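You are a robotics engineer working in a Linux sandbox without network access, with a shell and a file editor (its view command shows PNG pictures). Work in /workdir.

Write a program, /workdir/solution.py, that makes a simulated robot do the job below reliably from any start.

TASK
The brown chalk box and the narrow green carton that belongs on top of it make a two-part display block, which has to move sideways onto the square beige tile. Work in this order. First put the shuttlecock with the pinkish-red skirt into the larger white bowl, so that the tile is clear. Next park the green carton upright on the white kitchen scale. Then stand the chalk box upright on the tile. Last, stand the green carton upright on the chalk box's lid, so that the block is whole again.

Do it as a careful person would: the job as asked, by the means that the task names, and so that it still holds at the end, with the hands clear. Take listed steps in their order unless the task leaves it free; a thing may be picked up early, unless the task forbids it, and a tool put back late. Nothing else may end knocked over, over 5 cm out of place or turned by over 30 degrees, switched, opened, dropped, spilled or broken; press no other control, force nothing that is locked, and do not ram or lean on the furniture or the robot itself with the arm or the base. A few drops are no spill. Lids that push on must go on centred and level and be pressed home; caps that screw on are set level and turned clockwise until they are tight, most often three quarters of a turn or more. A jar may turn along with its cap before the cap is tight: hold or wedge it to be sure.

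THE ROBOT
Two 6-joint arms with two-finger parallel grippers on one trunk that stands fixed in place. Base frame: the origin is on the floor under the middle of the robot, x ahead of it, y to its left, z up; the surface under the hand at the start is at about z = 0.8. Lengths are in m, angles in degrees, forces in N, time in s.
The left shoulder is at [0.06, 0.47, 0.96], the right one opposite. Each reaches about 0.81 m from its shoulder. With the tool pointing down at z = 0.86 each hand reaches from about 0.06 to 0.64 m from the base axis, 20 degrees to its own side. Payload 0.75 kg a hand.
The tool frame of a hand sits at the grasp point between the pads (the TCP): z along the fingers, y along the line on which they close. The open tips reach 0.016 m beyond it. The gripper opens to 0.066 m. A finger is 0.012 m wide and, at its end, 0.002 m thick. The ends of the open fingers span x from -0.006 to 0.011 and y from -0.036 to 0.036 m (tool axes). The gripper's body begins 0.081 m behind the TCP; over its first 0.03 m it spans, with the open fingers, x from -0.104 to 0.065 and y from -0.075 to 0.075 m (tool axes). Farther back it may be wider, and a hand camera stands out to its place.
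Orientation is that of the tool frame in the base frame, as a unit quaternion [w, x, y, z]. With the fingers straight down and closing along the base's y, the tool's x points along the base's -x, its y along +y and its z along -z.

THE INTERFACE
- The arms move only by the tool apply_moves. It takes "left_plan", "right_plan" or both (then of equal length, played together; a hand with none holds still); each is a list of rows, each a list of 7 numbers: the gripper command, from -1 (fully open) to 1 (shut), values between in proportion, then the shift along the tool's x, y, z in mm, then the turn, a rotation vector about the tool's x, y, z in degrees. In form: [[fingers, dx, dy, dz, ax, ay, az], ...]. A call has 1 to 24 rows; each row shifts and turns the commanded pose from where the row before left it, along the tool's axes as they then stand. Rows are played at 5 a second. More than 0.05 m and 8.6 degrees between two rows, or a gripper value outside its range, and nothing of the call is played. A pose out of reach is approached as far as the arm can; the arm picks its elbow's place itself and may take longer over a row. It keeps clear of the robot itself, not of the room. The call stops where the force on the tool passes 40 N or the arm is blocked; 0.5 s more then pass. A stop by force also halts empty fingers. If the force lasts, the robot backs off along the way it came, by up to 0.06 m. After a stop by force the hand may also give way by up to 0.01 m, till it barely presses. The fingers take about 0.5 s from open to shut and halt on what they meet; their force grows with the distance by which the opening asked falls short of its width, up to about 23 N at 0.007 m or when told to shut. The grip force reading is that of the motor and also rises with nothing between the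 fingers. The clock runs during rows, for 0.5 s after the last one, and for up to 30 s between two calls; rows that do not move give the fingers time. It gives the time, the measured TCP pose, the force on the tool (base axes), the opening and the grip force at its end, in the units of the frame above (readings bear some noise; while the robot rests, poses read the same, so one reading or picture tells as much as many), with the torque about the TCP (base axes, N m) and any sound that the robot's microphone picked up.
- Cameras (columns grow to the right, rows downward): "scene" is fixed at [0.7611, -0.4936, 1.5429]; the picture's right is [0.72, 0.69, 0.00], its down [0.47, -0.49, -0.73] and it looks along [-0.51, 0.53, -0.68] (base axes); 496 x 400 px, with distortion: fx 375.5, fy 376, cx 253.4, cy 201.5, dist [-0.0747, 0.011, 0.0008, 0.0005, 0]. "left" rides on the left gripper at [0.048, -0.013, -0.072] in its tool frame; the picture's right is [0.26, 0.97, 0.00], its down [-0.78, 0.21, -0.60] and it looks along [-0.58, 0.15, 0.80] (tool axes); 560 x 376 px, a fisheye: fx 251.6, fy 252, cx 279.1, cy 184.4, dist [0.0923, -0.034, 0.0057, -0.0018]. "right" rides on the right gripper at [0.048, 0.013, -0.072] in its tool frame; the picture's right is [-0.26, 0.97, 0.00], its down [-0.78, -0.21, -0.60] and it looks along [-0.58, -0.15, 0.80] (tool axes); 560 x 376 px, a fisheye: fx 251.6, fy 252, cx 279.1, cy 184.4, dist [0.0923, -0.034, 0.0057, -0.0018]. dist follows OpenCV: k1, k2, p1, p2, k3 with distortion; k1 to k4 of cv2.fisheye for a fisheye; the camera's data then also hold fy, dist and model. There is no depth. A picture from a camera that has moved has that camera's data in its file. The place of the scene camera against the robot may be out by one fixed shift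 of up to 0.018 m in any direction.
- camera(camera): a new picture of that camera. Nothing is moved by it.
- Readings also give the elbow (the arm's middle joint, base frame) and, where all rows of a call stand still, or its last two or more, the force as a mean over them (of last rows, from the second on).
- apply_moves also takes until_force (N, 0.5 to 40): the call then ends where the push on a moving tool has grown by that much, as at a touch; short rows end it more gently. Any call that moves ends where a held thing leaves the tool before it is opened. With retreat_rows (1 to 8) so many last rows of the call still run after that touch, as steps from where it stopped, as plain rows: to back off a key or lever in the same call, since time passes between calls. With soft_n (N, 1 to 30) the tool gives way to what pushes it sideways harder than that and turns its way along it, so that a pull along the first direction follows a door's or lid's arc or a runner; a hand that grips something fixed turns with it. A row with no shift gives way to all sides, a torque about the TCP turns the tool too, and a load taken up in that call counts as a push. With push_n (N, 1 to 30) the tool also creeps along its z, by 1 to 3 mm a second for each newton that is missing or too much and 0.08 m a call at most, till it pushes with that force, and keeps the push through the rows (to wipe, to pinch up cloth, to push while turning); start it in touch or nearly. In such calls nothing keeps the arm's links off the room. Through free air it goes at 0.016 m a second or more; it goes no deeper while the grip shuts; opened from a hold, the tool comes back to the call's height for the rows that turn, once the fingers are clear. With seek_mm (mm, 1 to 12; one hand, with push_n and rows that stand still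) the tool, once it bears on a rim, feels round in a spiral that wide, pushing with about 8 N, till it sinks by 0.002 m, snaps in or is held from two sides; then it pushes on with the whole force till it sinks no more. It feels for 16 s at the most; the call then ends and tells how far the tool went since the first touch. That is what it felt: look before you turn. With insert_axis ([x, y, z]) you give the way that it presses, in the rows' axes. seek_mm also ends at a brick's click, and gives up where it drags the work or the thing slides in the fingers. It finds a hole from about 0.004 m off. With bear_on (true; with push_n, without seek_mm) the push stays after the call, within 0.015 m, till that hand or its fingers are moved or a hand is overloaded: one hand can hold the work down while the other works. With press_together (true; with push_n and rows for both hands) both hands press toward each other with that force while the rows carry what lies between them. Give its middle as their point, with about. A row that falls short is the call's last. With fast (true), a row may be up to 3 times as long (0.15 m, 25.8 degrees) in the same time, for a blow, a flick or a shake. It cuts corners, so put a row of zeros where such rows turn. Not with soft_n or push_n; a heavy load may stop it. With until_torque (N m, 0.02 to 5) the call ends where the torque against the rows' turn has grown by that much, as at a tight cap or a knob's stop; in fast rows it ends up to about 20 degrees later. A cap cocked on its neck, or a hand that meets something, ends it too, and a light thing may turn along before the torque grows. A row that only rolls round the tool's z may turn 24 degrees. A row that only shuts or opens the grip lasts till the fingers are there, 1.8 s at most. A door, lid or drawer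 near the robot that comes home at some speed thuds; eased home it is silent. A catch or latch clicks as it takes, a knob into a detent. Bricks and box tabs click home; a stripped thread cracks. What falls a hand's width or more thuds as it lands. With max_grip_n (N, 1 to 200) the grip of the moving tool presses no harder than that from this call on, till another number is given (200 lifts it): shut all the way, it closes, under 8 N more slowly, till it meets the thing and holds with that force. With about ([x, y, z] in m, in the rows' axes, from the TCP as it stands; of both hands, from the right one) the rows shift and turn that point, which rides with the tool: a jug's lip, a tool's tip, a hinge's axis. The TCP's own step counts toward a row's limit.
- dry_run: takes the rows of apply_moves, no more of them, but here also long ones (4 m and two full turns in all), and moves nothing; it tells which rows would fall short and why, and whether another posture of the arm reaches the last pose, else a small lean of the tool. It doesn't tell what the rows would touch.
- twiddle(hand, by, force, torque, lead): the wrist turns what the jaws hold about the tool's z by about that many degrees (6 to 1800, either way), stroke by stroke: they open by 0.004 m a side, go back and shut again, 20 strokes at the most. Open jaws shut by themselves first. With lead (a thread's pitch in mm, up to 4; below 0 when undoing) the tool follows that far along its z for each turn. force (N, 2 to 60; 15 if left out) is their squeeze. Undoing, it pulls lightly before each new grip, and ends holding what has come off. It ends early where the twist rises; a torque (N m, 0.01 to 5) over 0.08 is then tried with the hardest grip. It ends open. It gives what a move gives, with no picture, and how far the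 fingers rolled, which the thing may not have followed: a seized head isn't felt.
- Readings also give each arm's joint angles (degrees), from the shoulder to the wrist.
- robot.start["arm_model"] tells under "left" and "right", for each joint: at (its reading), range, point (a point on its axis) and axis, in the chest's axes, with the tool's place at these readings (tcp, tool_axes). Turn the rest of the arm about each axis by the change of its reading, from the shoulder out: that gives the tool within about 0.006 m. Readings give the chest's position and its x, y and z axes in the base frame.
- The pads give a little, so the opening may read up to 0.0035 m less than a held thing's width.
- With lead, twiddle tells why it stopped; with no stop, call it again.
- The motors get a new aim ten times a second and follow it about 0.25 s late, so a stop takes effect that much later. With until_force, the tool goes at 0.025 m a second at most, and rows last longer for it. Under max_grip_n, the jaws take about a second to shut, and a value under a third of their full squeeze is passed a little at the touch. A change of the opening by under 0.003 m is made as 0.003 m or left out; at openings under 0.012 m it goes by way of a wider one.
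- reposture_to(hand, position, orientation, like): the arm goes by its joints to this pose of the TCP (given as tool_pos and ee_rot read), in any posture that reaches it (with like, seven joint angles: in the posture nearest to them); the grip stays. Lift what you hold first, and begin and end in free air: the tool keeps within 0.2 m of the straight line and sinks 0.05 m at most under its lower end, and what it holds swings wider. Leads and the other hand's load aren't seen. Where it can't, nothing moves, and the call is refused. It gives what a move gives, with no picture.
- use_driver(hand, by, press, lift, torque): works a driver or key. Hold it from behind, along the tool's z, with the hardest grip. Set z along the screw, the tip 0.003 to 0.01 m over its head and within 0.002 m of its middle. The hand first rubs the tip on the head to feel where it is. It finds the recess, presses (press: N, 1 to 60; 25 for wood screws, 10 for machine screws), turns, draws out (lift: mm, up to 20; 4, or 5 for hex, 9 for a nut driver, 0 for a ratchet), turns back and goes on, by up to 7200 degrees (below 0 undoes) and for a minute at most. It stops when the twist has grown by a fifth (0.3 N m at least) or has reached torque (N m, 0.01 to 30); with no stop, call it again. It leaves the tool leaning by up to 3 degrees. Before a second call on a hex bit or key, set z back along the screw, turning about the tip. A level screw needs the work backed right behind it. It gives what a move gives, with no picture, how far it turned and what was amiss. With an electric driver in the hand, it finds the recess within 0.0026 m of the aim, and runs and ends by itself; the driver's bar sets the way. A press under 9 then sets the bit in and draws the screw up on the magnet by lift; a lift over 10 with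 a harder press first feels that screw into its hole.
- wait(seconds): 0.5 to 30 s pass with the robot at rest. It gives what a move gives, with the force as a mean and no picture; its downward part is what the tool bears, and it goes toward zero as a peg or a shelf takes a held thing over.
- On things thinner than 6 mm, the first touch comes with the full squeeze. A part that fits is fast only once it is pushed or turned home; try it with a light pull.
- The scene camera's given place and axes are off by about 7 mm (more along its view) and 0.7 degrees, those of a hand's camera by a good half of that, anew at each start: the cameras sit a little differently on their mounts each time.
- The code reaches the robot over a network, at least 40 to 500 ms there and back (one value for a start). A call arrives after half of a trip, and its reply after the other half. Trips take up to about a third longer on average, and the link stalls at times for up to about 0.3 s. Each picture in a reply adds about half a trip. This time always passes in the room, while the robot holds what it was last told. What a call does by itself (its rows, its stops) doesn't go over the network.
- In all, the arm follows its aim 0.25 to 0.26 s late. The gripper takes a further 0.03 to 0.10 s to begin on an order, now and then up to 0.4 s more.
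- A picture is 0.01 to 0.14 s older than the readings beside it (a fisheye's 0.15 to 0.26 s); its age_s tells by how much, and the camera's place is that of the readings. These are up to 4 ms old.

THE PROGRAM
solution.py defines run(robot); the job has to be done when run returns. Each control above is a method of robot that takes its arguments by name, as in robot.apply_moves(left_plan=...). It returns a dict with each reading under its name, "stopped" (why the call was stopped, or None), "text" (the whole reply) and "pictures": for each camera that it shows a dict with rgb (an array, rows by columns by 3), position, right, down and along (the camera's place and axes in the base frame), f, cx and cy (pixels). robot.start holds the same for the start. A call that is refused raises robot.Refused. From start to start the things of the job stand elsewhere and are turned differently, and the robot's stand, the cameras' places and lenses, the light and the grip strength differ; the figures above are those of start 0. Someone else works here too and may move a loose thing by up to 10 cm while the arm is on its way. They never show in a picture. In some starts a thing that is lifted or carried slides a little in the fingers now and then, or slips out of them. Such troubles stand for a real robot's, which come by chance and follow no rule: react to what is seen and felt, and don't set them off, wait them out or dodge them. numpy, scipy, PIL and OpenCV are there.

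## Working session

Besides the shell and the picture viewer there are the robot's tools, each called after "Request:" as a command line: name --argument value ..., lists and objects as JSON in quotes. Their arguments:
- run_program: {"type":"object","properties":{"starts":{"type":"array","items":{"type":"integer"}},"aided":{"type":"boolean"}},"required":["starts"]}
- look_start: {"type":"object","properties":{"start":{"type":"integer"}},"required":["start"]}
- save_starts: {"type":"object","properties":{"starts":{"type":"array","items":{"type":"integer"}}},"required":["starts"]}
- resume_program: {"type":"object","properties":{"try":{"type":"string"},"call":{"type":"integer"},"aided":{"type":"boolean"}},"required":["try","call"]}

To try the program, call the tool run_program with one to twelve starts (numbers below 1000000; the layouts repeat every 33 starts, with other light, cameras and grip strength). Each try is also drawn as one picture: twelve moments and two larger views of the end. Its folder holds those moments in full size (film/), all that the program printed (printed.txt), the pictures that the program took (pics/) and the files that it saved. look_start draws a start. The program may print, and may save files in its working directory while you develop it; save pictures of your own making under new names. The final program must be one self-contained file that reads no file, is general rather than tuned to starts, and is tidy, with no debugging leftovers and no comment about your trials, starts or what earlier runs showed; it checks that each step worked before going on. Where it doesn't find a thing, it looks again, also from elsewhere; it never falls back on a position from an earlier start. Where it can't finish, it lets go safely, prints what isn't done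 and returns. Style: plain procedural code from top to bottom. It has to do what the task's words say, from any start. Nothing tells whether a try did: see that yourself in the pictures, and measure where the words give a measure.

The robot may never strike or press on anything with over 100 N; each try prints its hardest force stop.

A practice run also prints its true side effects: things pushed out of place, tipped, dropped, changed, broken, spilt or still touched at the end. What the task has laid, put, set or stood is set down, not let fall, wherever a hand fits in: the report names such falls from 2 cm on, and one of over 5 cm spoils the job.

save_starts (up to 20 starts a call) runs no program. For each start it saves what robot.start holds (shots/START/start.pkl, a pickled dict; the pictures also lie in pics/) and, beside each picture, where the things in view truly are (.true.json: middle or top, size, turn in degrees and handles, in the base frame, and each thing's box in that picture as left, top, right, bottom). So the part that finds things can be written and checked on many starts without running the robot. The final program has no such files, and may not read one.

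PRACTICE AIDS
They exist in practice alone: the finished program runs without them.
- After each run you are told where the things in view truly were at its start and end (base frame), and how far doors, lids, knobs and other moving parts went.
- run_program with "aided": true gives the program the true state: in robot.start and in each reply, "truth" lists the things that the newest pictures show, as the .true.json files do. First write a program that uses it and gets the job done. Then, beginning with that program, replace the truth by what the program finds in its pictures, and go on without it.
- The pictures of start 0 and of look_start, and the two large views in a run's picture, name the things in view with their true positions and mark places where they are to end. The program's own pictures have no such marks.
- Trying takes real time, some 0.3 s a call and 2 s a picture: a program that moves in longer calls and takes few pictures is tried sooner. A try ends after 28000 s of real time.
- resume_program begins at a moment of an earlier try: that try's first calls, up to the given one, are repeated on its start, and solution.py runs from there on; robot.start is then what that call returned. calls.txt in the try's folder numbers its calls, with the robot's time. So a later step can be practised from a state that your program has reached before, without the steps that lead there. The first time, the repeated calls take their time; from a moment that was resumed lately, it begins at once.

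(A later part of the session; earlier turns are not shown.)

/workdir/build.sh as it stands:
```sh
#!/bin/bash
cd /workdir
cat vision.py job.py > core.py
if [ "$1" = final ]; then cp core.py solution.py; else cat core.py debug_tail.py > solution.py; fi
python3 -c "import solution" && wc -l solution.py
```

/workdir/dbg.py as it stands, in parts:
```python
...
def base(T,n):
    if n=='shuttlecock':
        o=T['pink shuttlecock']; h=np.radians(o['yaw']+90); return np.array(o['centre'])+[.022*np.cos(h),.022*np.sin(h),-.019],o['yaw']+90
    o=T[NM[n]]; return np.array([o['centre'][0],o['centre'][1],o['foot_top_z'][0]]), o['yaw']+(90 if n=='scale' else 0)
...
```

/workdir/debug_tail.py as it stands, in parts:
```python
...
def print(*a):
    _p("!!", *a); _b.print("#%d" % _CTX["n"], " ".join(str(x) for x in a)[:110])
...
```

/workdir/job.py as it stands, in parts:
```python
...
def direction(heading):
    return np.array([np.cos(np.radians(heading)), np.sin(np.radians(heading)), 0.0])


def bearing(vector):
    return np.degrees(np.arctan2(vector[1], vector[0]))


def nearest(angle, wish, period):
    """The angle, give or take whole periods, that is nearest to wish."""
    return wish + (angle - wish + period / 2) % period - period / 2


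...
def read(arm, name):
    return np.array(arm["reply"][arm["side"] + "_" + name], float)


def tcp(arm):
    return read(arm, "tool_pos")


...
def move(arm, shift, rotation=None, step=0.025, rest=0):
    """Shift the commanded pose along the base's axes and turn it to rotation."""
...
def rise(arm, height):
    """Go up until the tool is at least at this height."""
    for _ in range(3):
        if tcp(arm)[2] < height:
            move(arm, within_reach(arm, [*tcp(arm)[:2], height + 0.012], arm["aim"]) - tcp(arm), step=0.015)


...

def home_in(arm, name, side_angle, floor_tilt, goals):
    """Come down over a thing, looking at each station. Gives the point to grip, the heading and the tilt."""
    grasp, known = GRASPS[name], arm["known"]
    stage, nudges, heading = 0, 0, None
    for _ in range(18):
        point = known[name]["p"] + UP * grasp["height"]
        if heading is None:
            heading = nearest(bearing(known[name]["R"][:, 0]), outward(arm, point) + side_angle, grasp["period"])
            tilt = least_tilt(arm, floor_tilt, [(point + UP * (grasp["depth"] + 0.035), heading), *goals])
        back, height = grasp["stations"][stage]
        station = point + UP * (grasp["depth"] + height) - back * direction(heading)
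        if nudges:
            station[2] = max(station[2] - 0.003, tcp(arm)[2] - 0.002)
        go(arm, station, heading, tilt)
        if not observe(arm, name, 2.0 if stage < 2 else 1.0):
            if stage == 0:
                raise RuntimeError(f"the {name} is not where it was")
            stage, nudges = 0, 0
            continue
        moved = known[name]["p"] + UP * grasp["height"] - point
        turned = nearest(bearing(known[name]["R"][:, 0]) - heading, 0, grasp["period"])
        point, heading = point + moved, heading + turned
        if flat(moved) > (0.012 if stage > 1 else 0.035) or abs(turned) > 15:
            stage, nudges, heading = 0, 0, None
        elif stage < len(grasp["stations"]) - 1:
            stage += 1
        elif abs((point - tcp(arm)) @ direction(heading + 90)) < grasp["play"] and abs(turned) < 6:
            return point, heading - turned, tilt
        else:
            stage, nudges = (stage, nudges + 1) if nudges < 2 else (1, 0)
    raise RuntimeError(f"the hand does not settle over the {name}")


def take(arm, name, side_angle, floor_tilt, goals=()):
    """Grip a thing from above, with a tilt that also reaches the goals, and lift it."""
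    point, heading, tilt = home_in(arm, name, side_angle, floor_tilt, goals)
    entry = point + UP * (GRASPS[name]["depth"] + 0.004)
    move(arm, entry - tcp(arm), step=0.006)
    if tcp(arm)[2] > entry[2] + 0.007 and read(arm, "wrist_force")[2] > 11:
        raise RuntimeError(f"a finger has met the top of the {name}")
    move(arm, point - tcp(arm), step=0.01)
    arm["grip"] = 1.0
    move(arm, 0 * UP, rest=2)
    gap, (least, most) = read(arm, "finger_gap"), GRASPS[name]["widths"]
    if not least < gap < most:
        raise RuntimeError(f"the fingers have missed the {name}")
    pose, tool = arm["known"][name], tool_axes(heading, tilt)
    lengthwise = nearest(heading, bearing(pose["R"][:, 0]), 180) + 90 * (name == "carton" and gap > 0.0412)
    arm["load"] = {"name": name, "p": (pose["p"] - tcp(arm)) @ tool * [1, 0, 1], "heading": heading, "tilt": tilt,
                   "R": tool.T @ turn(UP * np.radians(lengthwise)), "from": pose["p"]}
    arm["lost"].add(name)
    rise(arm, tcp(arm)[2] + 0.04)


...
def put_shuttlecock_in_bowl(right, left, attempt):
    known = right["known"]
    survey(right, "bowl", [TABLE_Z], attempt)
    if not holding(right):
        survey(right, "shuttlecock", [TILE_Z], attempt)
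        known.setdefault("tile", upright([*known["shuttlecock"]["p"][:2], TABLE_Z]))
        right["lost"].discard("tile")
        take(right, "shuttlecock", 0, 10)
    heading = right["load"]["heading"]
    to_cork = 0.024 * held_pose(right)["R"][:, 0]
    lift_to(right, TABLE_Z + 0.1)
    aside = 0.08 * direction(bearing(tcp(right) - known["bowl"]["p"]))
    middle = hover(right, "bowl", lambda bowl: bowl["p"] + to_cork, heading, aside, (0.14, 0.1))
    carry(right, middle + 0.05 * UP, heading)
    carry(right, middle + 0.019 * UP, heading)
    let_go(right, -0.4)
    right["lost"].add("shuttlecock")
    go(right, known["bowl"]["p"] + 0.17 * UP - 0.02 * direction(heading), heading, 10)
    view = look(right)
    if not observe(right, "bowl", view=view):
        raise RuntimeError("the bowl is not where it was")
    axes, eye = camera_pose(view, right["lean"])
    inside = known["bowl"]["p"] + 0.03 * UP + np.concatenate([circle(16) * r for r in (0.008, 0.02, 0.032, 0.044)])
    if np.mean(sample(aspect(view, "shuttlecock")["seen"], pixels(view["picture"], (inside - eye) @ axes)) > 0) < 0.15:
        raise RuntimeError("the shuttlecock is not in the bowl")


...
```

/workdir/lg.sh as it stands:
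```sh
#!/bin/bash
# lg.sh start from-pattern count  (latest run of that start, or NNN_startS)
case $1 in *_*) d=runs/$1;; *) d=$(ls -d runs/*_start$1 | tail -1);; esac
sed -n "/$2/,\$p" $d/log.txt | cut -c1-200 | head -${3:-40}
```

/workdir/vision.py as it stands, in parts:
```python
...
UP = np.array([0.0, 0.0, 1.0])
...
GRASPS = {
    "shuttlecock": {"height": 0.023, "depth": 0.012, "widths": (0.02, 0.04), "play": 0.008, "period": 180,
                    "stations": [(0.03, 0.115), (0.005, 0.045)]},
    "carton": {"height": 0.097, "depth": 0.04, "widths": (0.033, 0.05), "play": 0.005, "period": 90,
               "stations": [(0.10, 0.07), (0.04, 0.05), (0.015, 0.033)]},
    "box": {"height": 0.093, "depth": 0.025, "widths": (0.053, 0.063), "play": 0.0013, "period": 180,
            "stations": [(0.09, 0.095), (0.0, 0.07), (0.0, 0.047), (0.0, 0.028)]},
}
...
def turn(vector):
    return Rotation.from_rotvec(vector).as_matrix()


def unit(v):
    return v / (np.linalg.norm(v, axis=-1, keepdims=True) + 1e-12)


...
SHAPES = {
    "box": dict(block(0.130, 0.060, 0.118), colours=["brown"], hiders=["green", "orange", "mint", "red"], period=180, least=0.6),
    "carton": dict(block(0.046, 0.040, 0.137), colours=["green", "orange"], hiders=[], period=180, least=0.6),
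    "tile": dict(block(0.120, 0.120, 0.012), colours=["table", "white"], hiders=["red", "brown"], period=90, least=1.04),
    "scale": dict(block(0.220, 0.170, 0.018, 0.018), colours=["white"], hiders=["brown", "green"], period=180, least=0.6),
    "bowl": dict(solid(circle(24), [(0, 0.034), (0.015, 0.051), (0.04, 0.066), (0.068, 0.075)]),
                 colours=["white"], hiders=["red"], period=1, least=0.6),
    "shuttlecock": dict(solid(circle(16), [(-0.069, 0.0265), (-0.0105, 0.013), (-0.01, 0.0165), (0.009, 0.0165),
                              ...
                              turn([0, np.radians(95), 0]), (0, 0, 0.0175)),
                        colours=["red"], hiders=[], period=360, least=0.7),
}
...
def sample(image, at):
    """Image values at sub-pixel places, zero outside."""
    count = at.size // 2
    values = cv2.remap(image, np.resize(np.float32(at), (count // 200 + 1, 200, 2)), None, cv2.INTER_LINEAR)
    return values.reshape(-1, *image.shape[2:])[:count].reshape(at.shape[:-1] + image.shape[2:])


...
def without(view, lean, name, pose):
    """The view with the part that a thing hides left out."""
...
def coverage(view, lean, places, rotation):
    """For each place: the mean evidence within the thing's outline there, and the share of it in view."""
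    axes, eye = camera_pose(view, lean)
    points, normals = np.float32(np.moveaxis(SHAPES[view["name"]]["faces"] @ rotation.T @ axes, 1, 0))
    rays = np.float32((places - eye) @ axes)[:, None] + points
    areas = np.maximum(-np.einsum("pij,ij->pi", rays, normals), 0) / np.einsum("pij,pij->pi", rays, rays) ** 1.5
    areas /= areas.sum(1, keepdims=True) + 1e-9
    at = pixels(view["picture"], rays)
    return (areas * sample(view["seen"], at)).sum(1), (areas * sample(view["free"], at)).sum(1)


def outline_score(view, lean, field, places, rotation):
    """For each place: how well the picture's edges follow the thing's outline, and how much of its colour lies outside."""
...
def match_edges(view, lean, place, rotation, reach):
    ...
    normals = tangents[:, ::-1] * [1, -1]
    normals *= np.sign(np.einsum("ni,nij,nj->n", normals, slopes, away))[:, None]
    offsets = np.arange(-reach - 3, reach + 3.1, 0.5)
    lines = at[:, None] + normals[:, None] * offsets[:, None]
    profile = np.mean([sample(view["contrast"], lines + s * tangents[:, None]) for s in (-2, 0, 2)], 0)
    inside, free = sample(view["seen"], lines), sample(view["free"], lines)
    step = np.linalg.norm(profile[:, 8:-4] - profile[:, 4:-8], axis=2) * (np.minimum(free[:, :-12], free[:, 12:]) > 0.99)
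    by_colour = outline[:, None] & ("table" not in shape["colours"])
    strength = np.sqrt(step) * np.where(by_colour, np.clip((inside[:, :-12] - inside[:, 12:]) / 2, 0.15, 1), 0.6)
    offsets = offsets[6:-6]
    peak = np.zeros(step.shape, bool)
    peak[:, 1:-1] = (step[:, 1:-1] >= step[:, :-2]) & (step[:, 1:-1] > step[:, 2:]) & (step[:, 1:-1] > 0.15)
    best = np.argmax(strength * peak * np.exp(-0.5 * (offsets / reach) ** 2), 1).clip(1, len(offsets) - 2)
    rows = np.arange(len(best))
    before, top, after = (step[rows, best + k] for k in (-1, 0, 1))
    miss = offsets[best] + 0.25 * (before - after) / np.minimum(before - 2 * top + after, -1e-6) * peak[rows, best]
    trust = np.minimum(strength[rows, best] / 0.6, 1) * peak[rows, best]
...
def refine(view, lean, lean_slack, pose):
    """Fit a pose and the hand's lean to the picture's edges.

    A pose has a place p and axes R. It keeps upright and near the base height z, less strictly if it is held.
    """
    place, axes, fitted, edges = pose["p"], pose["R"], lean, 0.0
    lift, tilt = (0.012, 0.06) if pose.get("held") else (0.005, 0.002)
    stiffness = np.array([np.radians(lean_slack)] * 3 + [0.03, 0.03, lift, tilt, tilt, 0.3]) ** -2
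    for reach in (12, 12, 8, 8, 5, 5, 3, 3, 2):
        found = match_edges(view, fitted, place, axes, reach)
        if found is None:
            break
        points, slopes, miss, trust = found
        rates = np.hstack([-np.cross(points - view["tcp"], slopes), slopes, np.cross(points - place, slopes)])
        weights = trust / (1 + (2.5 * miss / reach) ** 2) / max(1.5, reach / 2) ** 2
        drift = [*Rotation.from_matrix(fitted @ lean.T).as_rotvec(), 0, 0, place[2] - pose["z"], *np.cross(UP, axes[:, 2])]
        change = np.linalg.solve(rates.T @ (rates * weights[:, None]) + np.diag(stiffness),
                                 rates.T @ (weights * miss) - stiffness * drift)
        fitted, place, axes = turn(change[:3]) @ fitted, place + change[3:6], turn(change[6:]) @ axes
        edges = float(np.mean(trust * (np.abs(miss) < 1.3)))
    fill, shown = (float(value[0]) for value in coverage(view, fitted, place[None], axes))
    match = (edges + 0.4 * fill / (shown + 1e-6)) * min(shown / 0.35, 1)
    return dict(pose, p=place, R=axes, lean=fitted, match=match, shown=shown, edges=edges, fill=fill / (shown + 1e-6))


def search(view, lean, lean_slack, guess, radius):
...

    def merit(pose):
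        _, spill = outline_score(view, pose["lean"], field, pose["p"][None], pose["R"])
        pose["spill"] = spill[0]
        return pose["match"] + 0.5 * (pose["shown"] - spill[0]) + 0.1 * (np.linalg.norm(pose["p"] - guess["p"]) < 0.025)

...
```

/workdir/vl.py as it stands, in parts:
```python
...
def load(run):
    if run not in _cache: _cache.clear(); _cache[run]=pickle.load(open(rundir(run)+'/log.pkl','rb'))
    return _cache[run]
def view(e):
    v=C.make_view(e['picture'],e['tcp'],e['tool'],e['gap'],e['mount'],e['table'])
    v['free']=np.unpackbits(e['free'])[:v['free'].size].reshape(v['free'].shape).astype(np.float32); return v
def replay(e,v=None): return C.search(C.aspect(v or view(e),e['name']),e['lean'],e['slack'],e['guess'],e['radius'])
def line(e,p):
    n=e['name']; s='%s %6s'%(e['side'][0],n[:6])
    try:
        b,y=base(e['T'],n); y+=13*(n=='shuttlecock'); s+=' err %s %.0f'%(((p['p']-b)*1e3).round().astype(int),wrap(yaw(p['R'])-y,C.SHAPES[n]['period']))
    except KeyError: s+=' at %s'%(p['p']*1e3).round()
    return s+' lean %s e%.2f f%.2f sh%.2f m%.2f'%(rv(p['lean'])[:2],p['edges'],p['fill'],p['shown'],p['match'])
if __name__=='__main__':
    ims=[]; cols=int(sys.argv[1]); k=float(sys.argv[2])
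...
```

View /workdir/v/a.png

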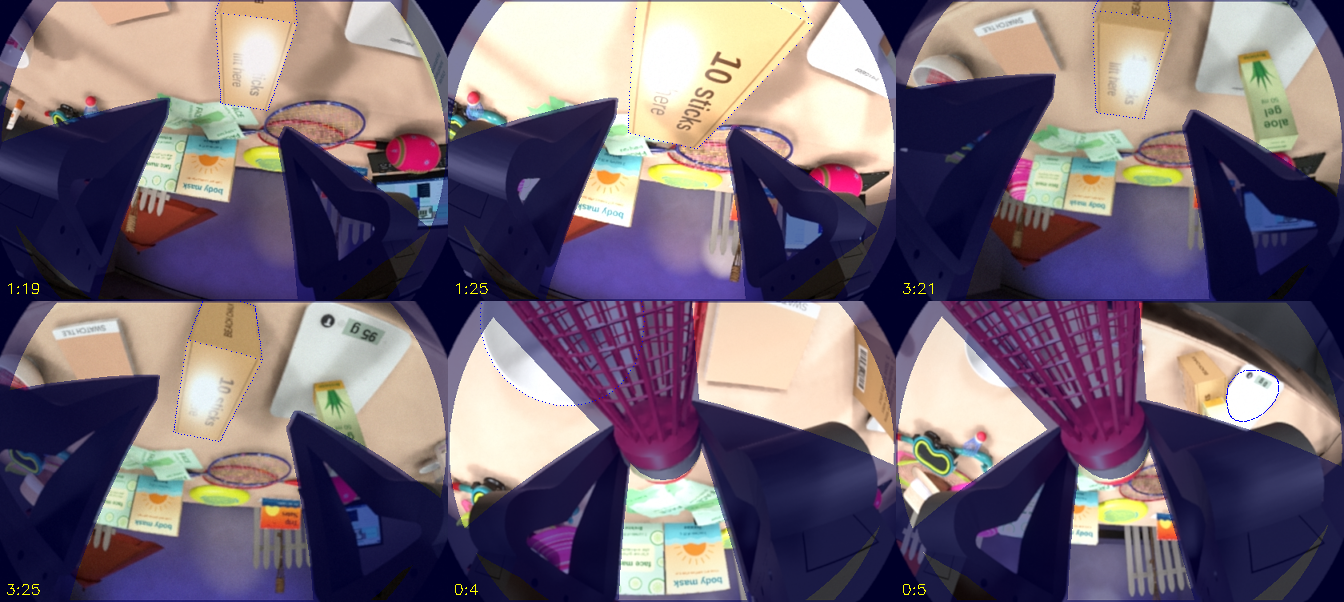

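```bash
cd /workdir && BOX=200,0,480,210 python3 vl.py 2 2.3 1:25,29; ./lg.sh 1 "FIND 28" 8
```

```text
1 25 l    box err [ 5  9 -4] 3 lean [-0.6 -3.2] e0.86 f0.25 sh0.74 m0.96
1 29 l    box err [ 5  9 -3] 2 lean [-0.2 -3.5] e0.87 f0.24 sh0.79 m0.96
FIND 28 l r0.12 lean [ 0.1 -3.3] box [428 107 797] 172/0 e0.90 f0.13 sh0.61 m0.96 err [3 9 -3] 2 
 mv l #85 [-3 4 -26] -> [426 107 944] F [2 -3 7] g66.0 J [90 -25 50 57] 
FIND 29 l r0.12 lean [-0.2 -3.5] box [430 107 797] 172/0 e0.87 f0.24 sh0.79 m0.96 err [5 9 -3] 2 
 mv l #87 [4 0 -25] -> [429 107 918] F [1 -2 6] g66.0 J [92 -26 46 59] 
 mv l #88 [1 0 -28] -> [431 106 891] F [3 -3 6] g66.0 J [94 -28 43 62] 
   TEXT heard: thud
 mv l #89 [0 0 0] -> [432 107 890] F [1 -3 8] g58.1 J [94 -29 42 62] 
 mv l #90 [0 0 52] -> [427 113 905] F [0 0 -16] g57.8 J [91 -25 49 57]  {box [421 104 874] -10/2}
```

View /workdir/v/a.png

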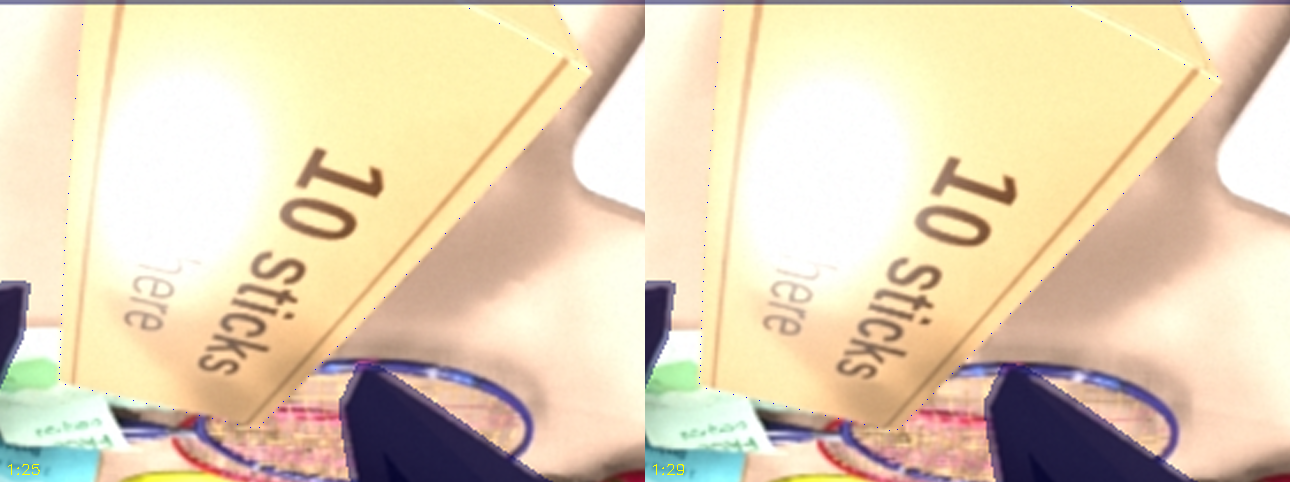

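```bash
cd /workdir && python3 - <<'E'
s=open('vision.py').read()
s=s.replace('''    points, normals = np.float32(np.moveaxis(SHAPES[view["name"]]["faces"] @ rotation.T @ axes, 1, 0))
''','''    faces = SHAPES[view["name"]]["faces"]
    points, normals = np.float32(np.moveaxis(faces @ rotation.T @ axes, 1, 0))
''')
s=s.replace('''    return (areas * sample(view["seen"], at)).sum(1), (areas * sample(view["free"], at)).sum(1)''','''    floor = np.where((unit(faces[:, 1])[:, 2] > 0.9) & (view["name"] in ("box", "carton")), -0.1, -1)
    return (areas * np.maximum(sample(view["seen"], at), floor)).sum(1), (areas * sample(view["free"], at)).sum(1)''')
s=s.replace('''    """For each place: the mean evidence within the thing's outline there, and the share of it in view."""''','''    """For each place: the mean evidence within the thing's outline there, and the share of it in view.

    Glare may take the colour from a lid, so there it hardly counts against the thing.
    """''')
s=s.replace("/ 2, 0.15, 1), 0.6)","/ 2, 0.25, 1), 0.6)")
s=s.replace('''    match = (edges + 0.4 * fill / (shown + 1e-6)) * min(shown / 0.35, 1)
    return dict(pose, p=place, R=axes, lean=fitted, match=match, shown=shown, edges=edges, fill=fill / (shown + 1e-6))''','''    return dict(pose, p=place, R=axes, lean=fitted, shown=shown, edges=edges, fill=fill / (shown + 1e-6))''')
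i=s.index('    def merit(pose):')
s=s[:i]+'''    def fit(start, start_lean):
        pose = refine(view, start_lean, lean_slack, start)
        _, spill = outline_score(view, pose["lean"], field, pose["p"][None], pose["R"])
        expected = np.linalg.norm(pose["p"] - guess["p"]) < 0.025
        pose["match"] = (pose["edges"] + 0.4 * pose["fill"]) * min(pose["shown"] / (0.13 if expected else 0.3), 1)
        pose["merit"] = pose["match"] + 0.5 * (pose["shown"] - spill[0]) + 0.1 * expected
        return pose

    fits = [fit(guess, lean)]
    for _ in range(10):
        k, i = np.unravel_index(scores.argmax(), scores.shape)
        fits.append(fit(dict(guess, p=places[i], R=rotations[k]), lean))
        scores[np.ix_(np.arange(k - 1, k + 2) % len(scores), np.linalg.norm(places - places[i], axis=1) < 0.016)] = -9
    best = max(fits, key=lambda pose: pose["merit"])
    fits += [fit(dict(best, R=turn(UP * np.radians(yaw)) @ best["R"]), best["lean"]) for yaw in (-12, 0, 12, 90)]
    return max(fits, key=lambda pose: pose["merit"])
'''
open('vision.py','w').write(s)
E
cat > st.py <<'E'
"""st.py [RE=1] runs... : statistics of fits per thing; lists the doubtful ones"""
from vl import *
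from multiprocessing import Pool
def one(run):
    out=[]
    for i,e in enumerate(load(run)):
        if os.environ.get('ONLY') and e['name'] not in os.environ['ONLY']: continue
        p=replay(e) if os.environ.get('RE') else e['pose']
        try: b,y=base(e['T'],e['name']); err=np.linalg.norm((p['p']-b)[:2])
        except KeyError: err=1
        out.append((e['name']+('*' if e['guess'].get('held') else ''),err,p['match'],f"{run}:{i} r{e['radius']} "+line(e,p)))
    return out
if __name__=='__main__':
    runs=[os.path.basename(d) for a in sys.argv[1:] for d in sorted(glob.glob(f'/workdir/runs/{a}*')) if os.path.exists(d+'/log.pkl')]
    R=sum(Pool(2).map(one,runs),[])
    for n in sorted({r[0] for r in R}):
        good=[r for r in R if r[0]==n and r[1]<0.045]; bad=[r for r in R if r[0]==n and r[1]>=0.045]; least=C.SHAPES[n.strip('*')]['least']
        print(n,len(good),'true m',np.percentile([r[2] for r in good],[0,10,50]).round(2).tolist(),'false',sorted([round(r[2],2) for r in bad])[::-1][:6],'least',least)
        for r in [r for r in good if r[2]<least+0.1]+[r for r in bad if r[2]>least-0.1]: print('    ',r[3])
E
./build.sh && time RE=1 python3 st.py 007
```

```text
904 solution.py
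bowl 21 true m [1.23, 1.25, 1.33] false [0.6, 0.27] least 0.6
     007_start0:5 r0.24 r   bowl err [-18 571   0] 0 lean [ 4.5 -0.2] e0.48 f0.30 sh1.00 m0.60
box 45 true m [0.66, 0.79, 1.13] false [1.18, 1.09] least 0.6
     007_start3:21 r0.12 l    box err [-20   5 -10] 2 lean [1.  1.4] e0.56 f0.26 sh0.84 m0.66
     007_start3:23 r0.24 l    box err [-36 -36  14] -1 lean [-5.8  0.4] e0.80 f0.95 sh0.64 m1.18
     007_start3:27 r0.24 l    box err [  18 -114    0] -7 lean [-6.2 -3.5] e0.71 f0.95 sh0.65 m1.09
box* 7 true m [1.05, 1.09, 1.21] false [] least 0.6
carton 29 true m [0.78, 0.91, 1.18] false [] least 0.6
carton* 6 true m [1.12, 1.14, 1.19] false [] least 0.6
scale 16 true m [0.9, 1.02, 1.15] false [] least 0.6
shuttlecock 13 true m [1.1, 1.1, 1.2] false [] least 0.7
tile 13 true m [1.1, 1.12, 1.28] false [] least 1.04
     007_start1:18 r0.12 r   tile err [18 13 -3] -6 lean [-3.3 -0.7] e0.96 f0.36 sh1.00 m1.11
     007_start3:20 r0.12 r   tile err [-10 -21  -8] -1 lean [ 1.2 -0.8] e0.84 f0.65 sh1.00 m1.10
real	0m51.083s
user	1m35.052s
sys	0m2.422s
```

```bash
cd /workdir && RE=1 python3 vl.py 2 1.0 3:21,23,27,20; ./lg.sh 3 "FIND 20" 16 | grep -v " mv"
```

```text
3 21 l    box err [-20   5 -10] 2 lean [1.  1.4] e0.56 f0.26 sh0.84 m0.66
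3 23 l    box err [-36 -36  14] -1 lean [-5.8  0.4] e0.80 f0.95 sh0.64 m1.18
3 27 l    box err [  18 -114    0] -7 lean [-6.2 -3.5] e0.71 f0.95 sh0.65 m1.09
3 20 r   tile err [-10 -21  -8] -1 lean [ 1.2 -0.8] e0.84 f0.65 sh1.00 m1.10
FIND 20 r r0.12 lean [ 1.2 -0.8] tile [340 -51 792] -1/0 e0.84 f0.65 sh1.00 m1.10 err [-10 -21 -8] -1 
FIND 21 l r0.12 lean [1.2 1.5] box [306 170 789] 170/0 e0.51 f-0.11 sh0.84 m0.46 err [-21 5 -11] 2 REJECTED
!! stand box on tile: the box is not where it was
FIND 22 l r0.24 lean [-3.1  2.7] box [290 144 796] 165/0 e0.86 f0.93 sh0.74 m1.23 err [-37 -21 -4] -3 
FIND 23 l r0.24 lean [-5.8  0.3] box [292 129 814] 167/0 e0.79 f0.95 sh0.64 m1.17 err [-35 -36 14] -1 
FIND 24 l r0.12 lean [-0.7 -3.1] box [322 170 793] 170/0 e0.61 f0.40 sh1.00 m0.77 err [-5 5 -7] 2 
FIND 25 l r0.12 lean [ 1.1 -2.7] box [320 168 796] 168/0 e0.61 f-0.10 sh0.98 m0.57 err [-7 3 -4] 0 REJECTED
!! stand box on tile: the box is not where it was
```

View /workdir/v/a.png

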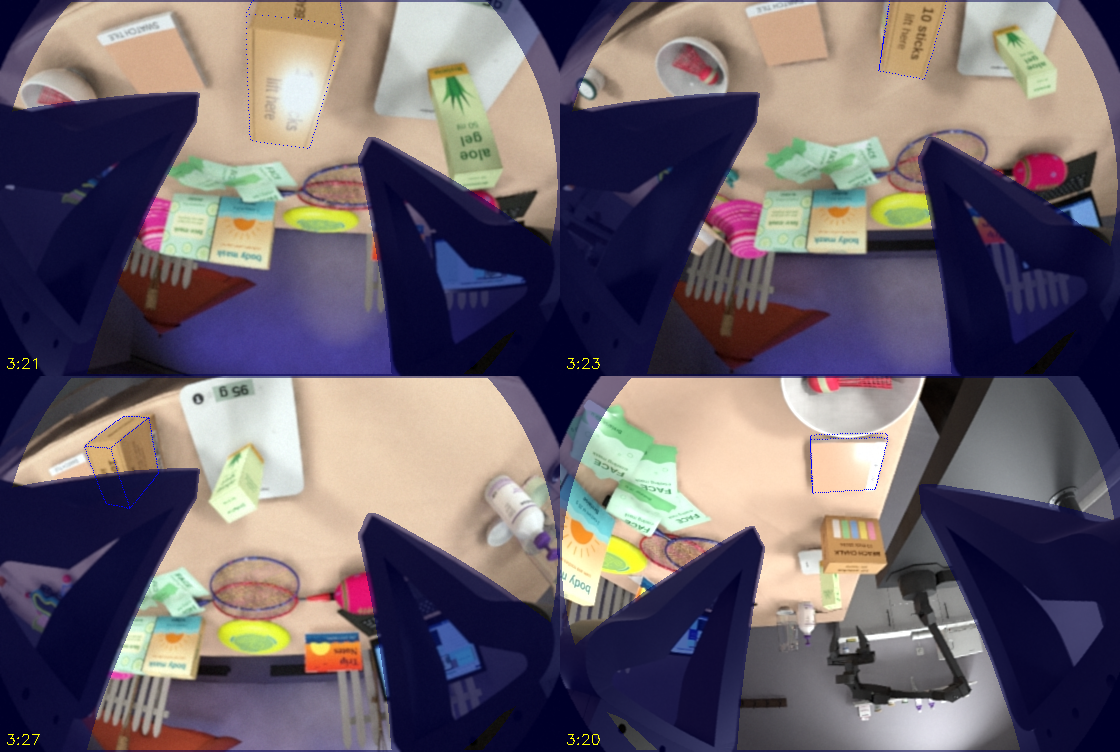

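```bash
cd /workdir && python3 - <<'E'
s=open('vision.py').read()
s=s.replace('(pose["edges"] + 0.4 * pose["fill"])','(pose["edges"] + 0.4 * min(pose["fill"], 0.55))')
open('vision.py','w').write(s)
E
./build.sh; cat > neg.py <<'E'
"""neg.py runs: best match when the true thing is masked out"""
from vl import *
from multiprocessing import Pool
def one(run):
    out=[]
    for i,e in enumerate(load(run)):
        if e['guess'].get('held') or not e['ok'] or (i%2 and e['radius']<.2): continue
        v=C.without(view(e),e['pose']['lean'],e['name'],e['pose']); p=replay(e,v)
        out.append((e['name'],p['match'],f"{run}:{i} r{e['radius']} "+line(e,p)))
    return out
if __name__=='__main__':
    runs=[os.path.basename(d) for a in sys.argv[1:] for d in sorted(glob.glob(f'/workdir/runs/{a}*'))]
    R=sum(Pool(2).map(one,runs),[])
    for n in sorted({r[0] for r in R}):
        r=sorted([r for r in R if r[0]==n],key=lambda r:-r[1]); print(n,len(r),[round(x[1],2) for x in r[:8]]); print('    ',r[0][2])
E
python3 neg.py 007; RE=1 python3 st.py 007 | grep -v "^   "
```

```text
904 solution.py
bowl 13 [0.29, 0.15, 0.07, 0.0, 0.0, 0.0, 0.0, 0.0]
     007_start0:6 r0.24 r   bowl err [220 -17   0] -0 lean [2.4 6.1] e0.74 f-0.38 sh0.15 m0.29
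box 27 [0.8, 0.78, 0.7, 0.54, 0.5, 0.5, 0.5, 0.49]
     007_start3:29 r0.24 l    box err [200 237  -5] 32 lean [  5.5 -12.4] e0.78 f0.05 sh0.95 m0.80
carton 14 [0.6, 0.52, 0.52, 0.34, 0.33, 0.29, 0.29, 0.26]
     007_start0:14 r0.12 l carton err [-84   2  -1] 57 lean [ 0.4 -5.7] e0.64 f-0.10 sh0.40 m0.60
scale 11 [0.09, 0.01, 0.0, 0.0, 0.0, -0.0, -0.01, -0.01]
     007_start1:16 r0.12 l  scale err [-8 -7  1] 86 lean [ 6.2 -0.4] e0.36 f-0.56 sh0.08 m0.09
shuttlecock 9 [0.96, 0.16, 0.08, -0.03, -0.1, -0.16, -0.19, -0.21]
     007_start4:1 r0.24 r shuttl err [ 324 -261    0] 127 lean [-0.8  1.6] e0.76 f0.52 sh1.00 m0.96
tile 8 [0.85, 0.74, 0.69, 0.55, 0.47, 0.42, 0.42, 0.4]
     007_start3:20 r0.12 r   tile err [ -33 -100    2] -0 lean [ 3.  -1.8] e0.63 f0.79 sh0.69 m0.85
bowl 21 true m [1.17, 1.19, 1.22] false [0.6, 0.27] least 0.6
box 45 true m [0.66, 0.79, 1.06] false [1.02, 0.93] least 0.6
box* 7 true m [0.96, 0.99, 1.06] false [] least 0.6
carton 29 true m [0.78, 0.91, 1.1] false [] least 0.6
carton* 6 true m [1.1, 1.11, 1.14] false [] least 0.6
scale 16 true m [0.9, 1.02, 1.15] false [] least 0.6
shuttlecock 13 true m [0.93, 0.93, 1.02] false [] least 0.7
tile 13 true m [1.06, 1.12, 1.19] false [] least 1.04
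```

```bash
cd /workdir && python3 - <<'E'
s=open('vision.py').read()
i=s.index('        expected = np.linalg.norm(pose["p"] - guess["p"]) < 0.025'); j=s.index('        return pose\n',i)
s=s[:i]+'''        off = np.linalg.norm(pose["p"] - guess["p"])
        bonus, enough = (0.1, 0.13) if off < 0.025 else (0.0, 0.3)
        unlikely = 3 * max(Rotation.from_matrix(pose["lean"]).magnitude() - 0.11, 0) + 10 * max(off - radius - 0.01, 0)
        pose["match"] = (pose["edges"] + 0.4 * min(pose["fill"], 0.55)) * min(pose["shown"] / enough, 1) + bonus - unlikely
        pose["merit"] = pose["match"] + 0.5 * (pose["shown"] - spill[0])
'''+s[j:]
s=s.replace('"mint", "red"], period=180, least=0.6)','"mint", "red"], period=180, least=0.7)')
s=s.replace('hiders=[], period=180, least=0.6)','hiders=[], period=180, least=0.7)')
s=s.replace('period=90, least=1.04)','period=90, least=0.97)')
s=s.replace('hiders=["brown", "green"], period=180, least=0.6)','hiders=["brown", "green"], period=180, least=0.7)')
s=s.replace('period=1, least=0.6)','period=1, least=0.85)')
s=s.replace('period=360, least=0.7)','period=360, least=0.75)')
s=s.replace('"play": 0.0013','"play": 0.0011').replace('(0.0, 0.047), (0.0, 0.028)]','(0.0, 0.047), (0.0, 0.027)]')
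open('vision.py','w').write(s)
s=open('job.py').read()
i=s.index('def take('); j=s.index('    arm["grip"] = 1.0\n',i)
s=s[:i]+'''def enter(arm, name, point):
    """Lower the open fingers past the thing's top in short steps. Gives whether they got by without meeting it."""
    for height in (0.018, 0.011, 0.004):
        goal = point + UP * (GRASPS[name]["depth"] + height)
        move(arm, goal - tcp(arm), step=0.006)
        if tcp(arm)[2] > goal[2] + 0.003 and read(arm, "wrist_force")[2] > 11:
            rise(arm, goal[2] + 0.045)
            return False
    move(arm, point - tcp(arm), step=0.01)
    return True


def take(arm, name, side_angle, floor_tilt, goals=()):
    """Grip a thing from above, with a tilt that also reaches the goals, and lift it."""
    for stage in (0, 1, 1):
        point, heading, tilt = home_in(arm, name, side_angle, floor_tilt, goals, stage)
        if enter(arm, name, point):
            break
    else:
        raise RuntimeError(f"a finger keeps meeting the top of the {name}")
'''+s[j:]
s=s.replace('def home_in(arm, name, side_angle, floor_tilt, goals):','def home_in(arm, name, side_angle, floor_tilt, goals, stage):')
s=s.replace('    stage, nudges, heading = 0, 0, None\n    for _ in range(18):','    nudges, heading = 0, None\n    for _ in range(20):')
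s=s.replace('if nudges < 2 else (1, 0)','if nudges < 3 else (1, 0)')
s=s.replace('station[2] = max(station[2] - 0.003, tcp(arm)[2] - 0.002)','station[2] = max(station[2] - 0.004, tcp(arm)[2] - 0.002)')
s=s.replace('aside = 0.08 * direction(bearing(tcp(right) - known["bowl"]["p"]))','aside = 0.12 * direction(nearest(heading + 90, bearing(tcp(right) - known["bowl"]["p"]), 180)) - 0.03 * direction(heading)')
open('job.py','w').write(s)
E
./build.sh; python3 neg.py 007 | grep -v "^   "; RE=1 python3 st.py 007
```

```text
918 solution.py
bowl 13 [0.29, 0.15, 0.1, 0.1, 0.1, 0.1, 0.1, 0.1]
box 27 [0.7, 0.6, 0.54, 0.5, 0.5, 0.49, 0.49, 0.48]
carton 14 [0.6, 0.52, 0.5, 0.36, 0.34, 0.33, 0.29, 0.29]
scale 11 [0.19, 0.11, 0.1, 0.1, 0.1, 0.1, 0.09, 0.09]
shuttlecock 9 [np.float64(0.31), 0.16, 0.08, 0.0, -0.03, -0.09, -0.11, -0.16]
tile 8 [0.85, 0.74, 0.69, 0.47, 0.43, 0.4, np.float64(0.39), np.float64(0.38)]
bowl 21 true m [1.22, 1.22, 1.32] false [0.27, np.float64(0.13)] least 0.85
box 45 true m [0.76, 0.86, 1.12] false [1.02, 0.95] least 0.7
     007_start1:19 r0.12 l    box err [ 5 11 -1] 2 lean [-0.2 -3.8] e0.73 f0.11 sh0.76 m0.78
     007_start3:21 r0.12 l    box err [-20   5 -10] 2 lean [1.  1.4] e0.56 f0.26 sh0.84 m0.76
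     007_start3:23 r0.24 l    box err [-36 -36  14] -1 lean [-5.8  0.4] e0.80 f0.95 sh0.64 m1.02
     007_start3:27 r0.24 l    box err [ -1 -57   6] -3 lean [-2.5 -1.1] e0.73 f0.78 sh0.59 m0.95
box* 7 true m [1.06, 1.06, 1.11] false [] least 0.7
carton 29 true m [0.88, 1.0, 1.2] false [] least 0.7
carton* 6 true m [1.12, 1.14, 1.19] false [] least 0.7
scale 16 true m [1.0, 1.07, 1.19] false [] least 0.7
shuttlecock 13 true m [1.03, 1.03, 1.09] false [] least 0.75
tile 13 true m [1.16, 1.17, 1.29] false [] least 0.97
```

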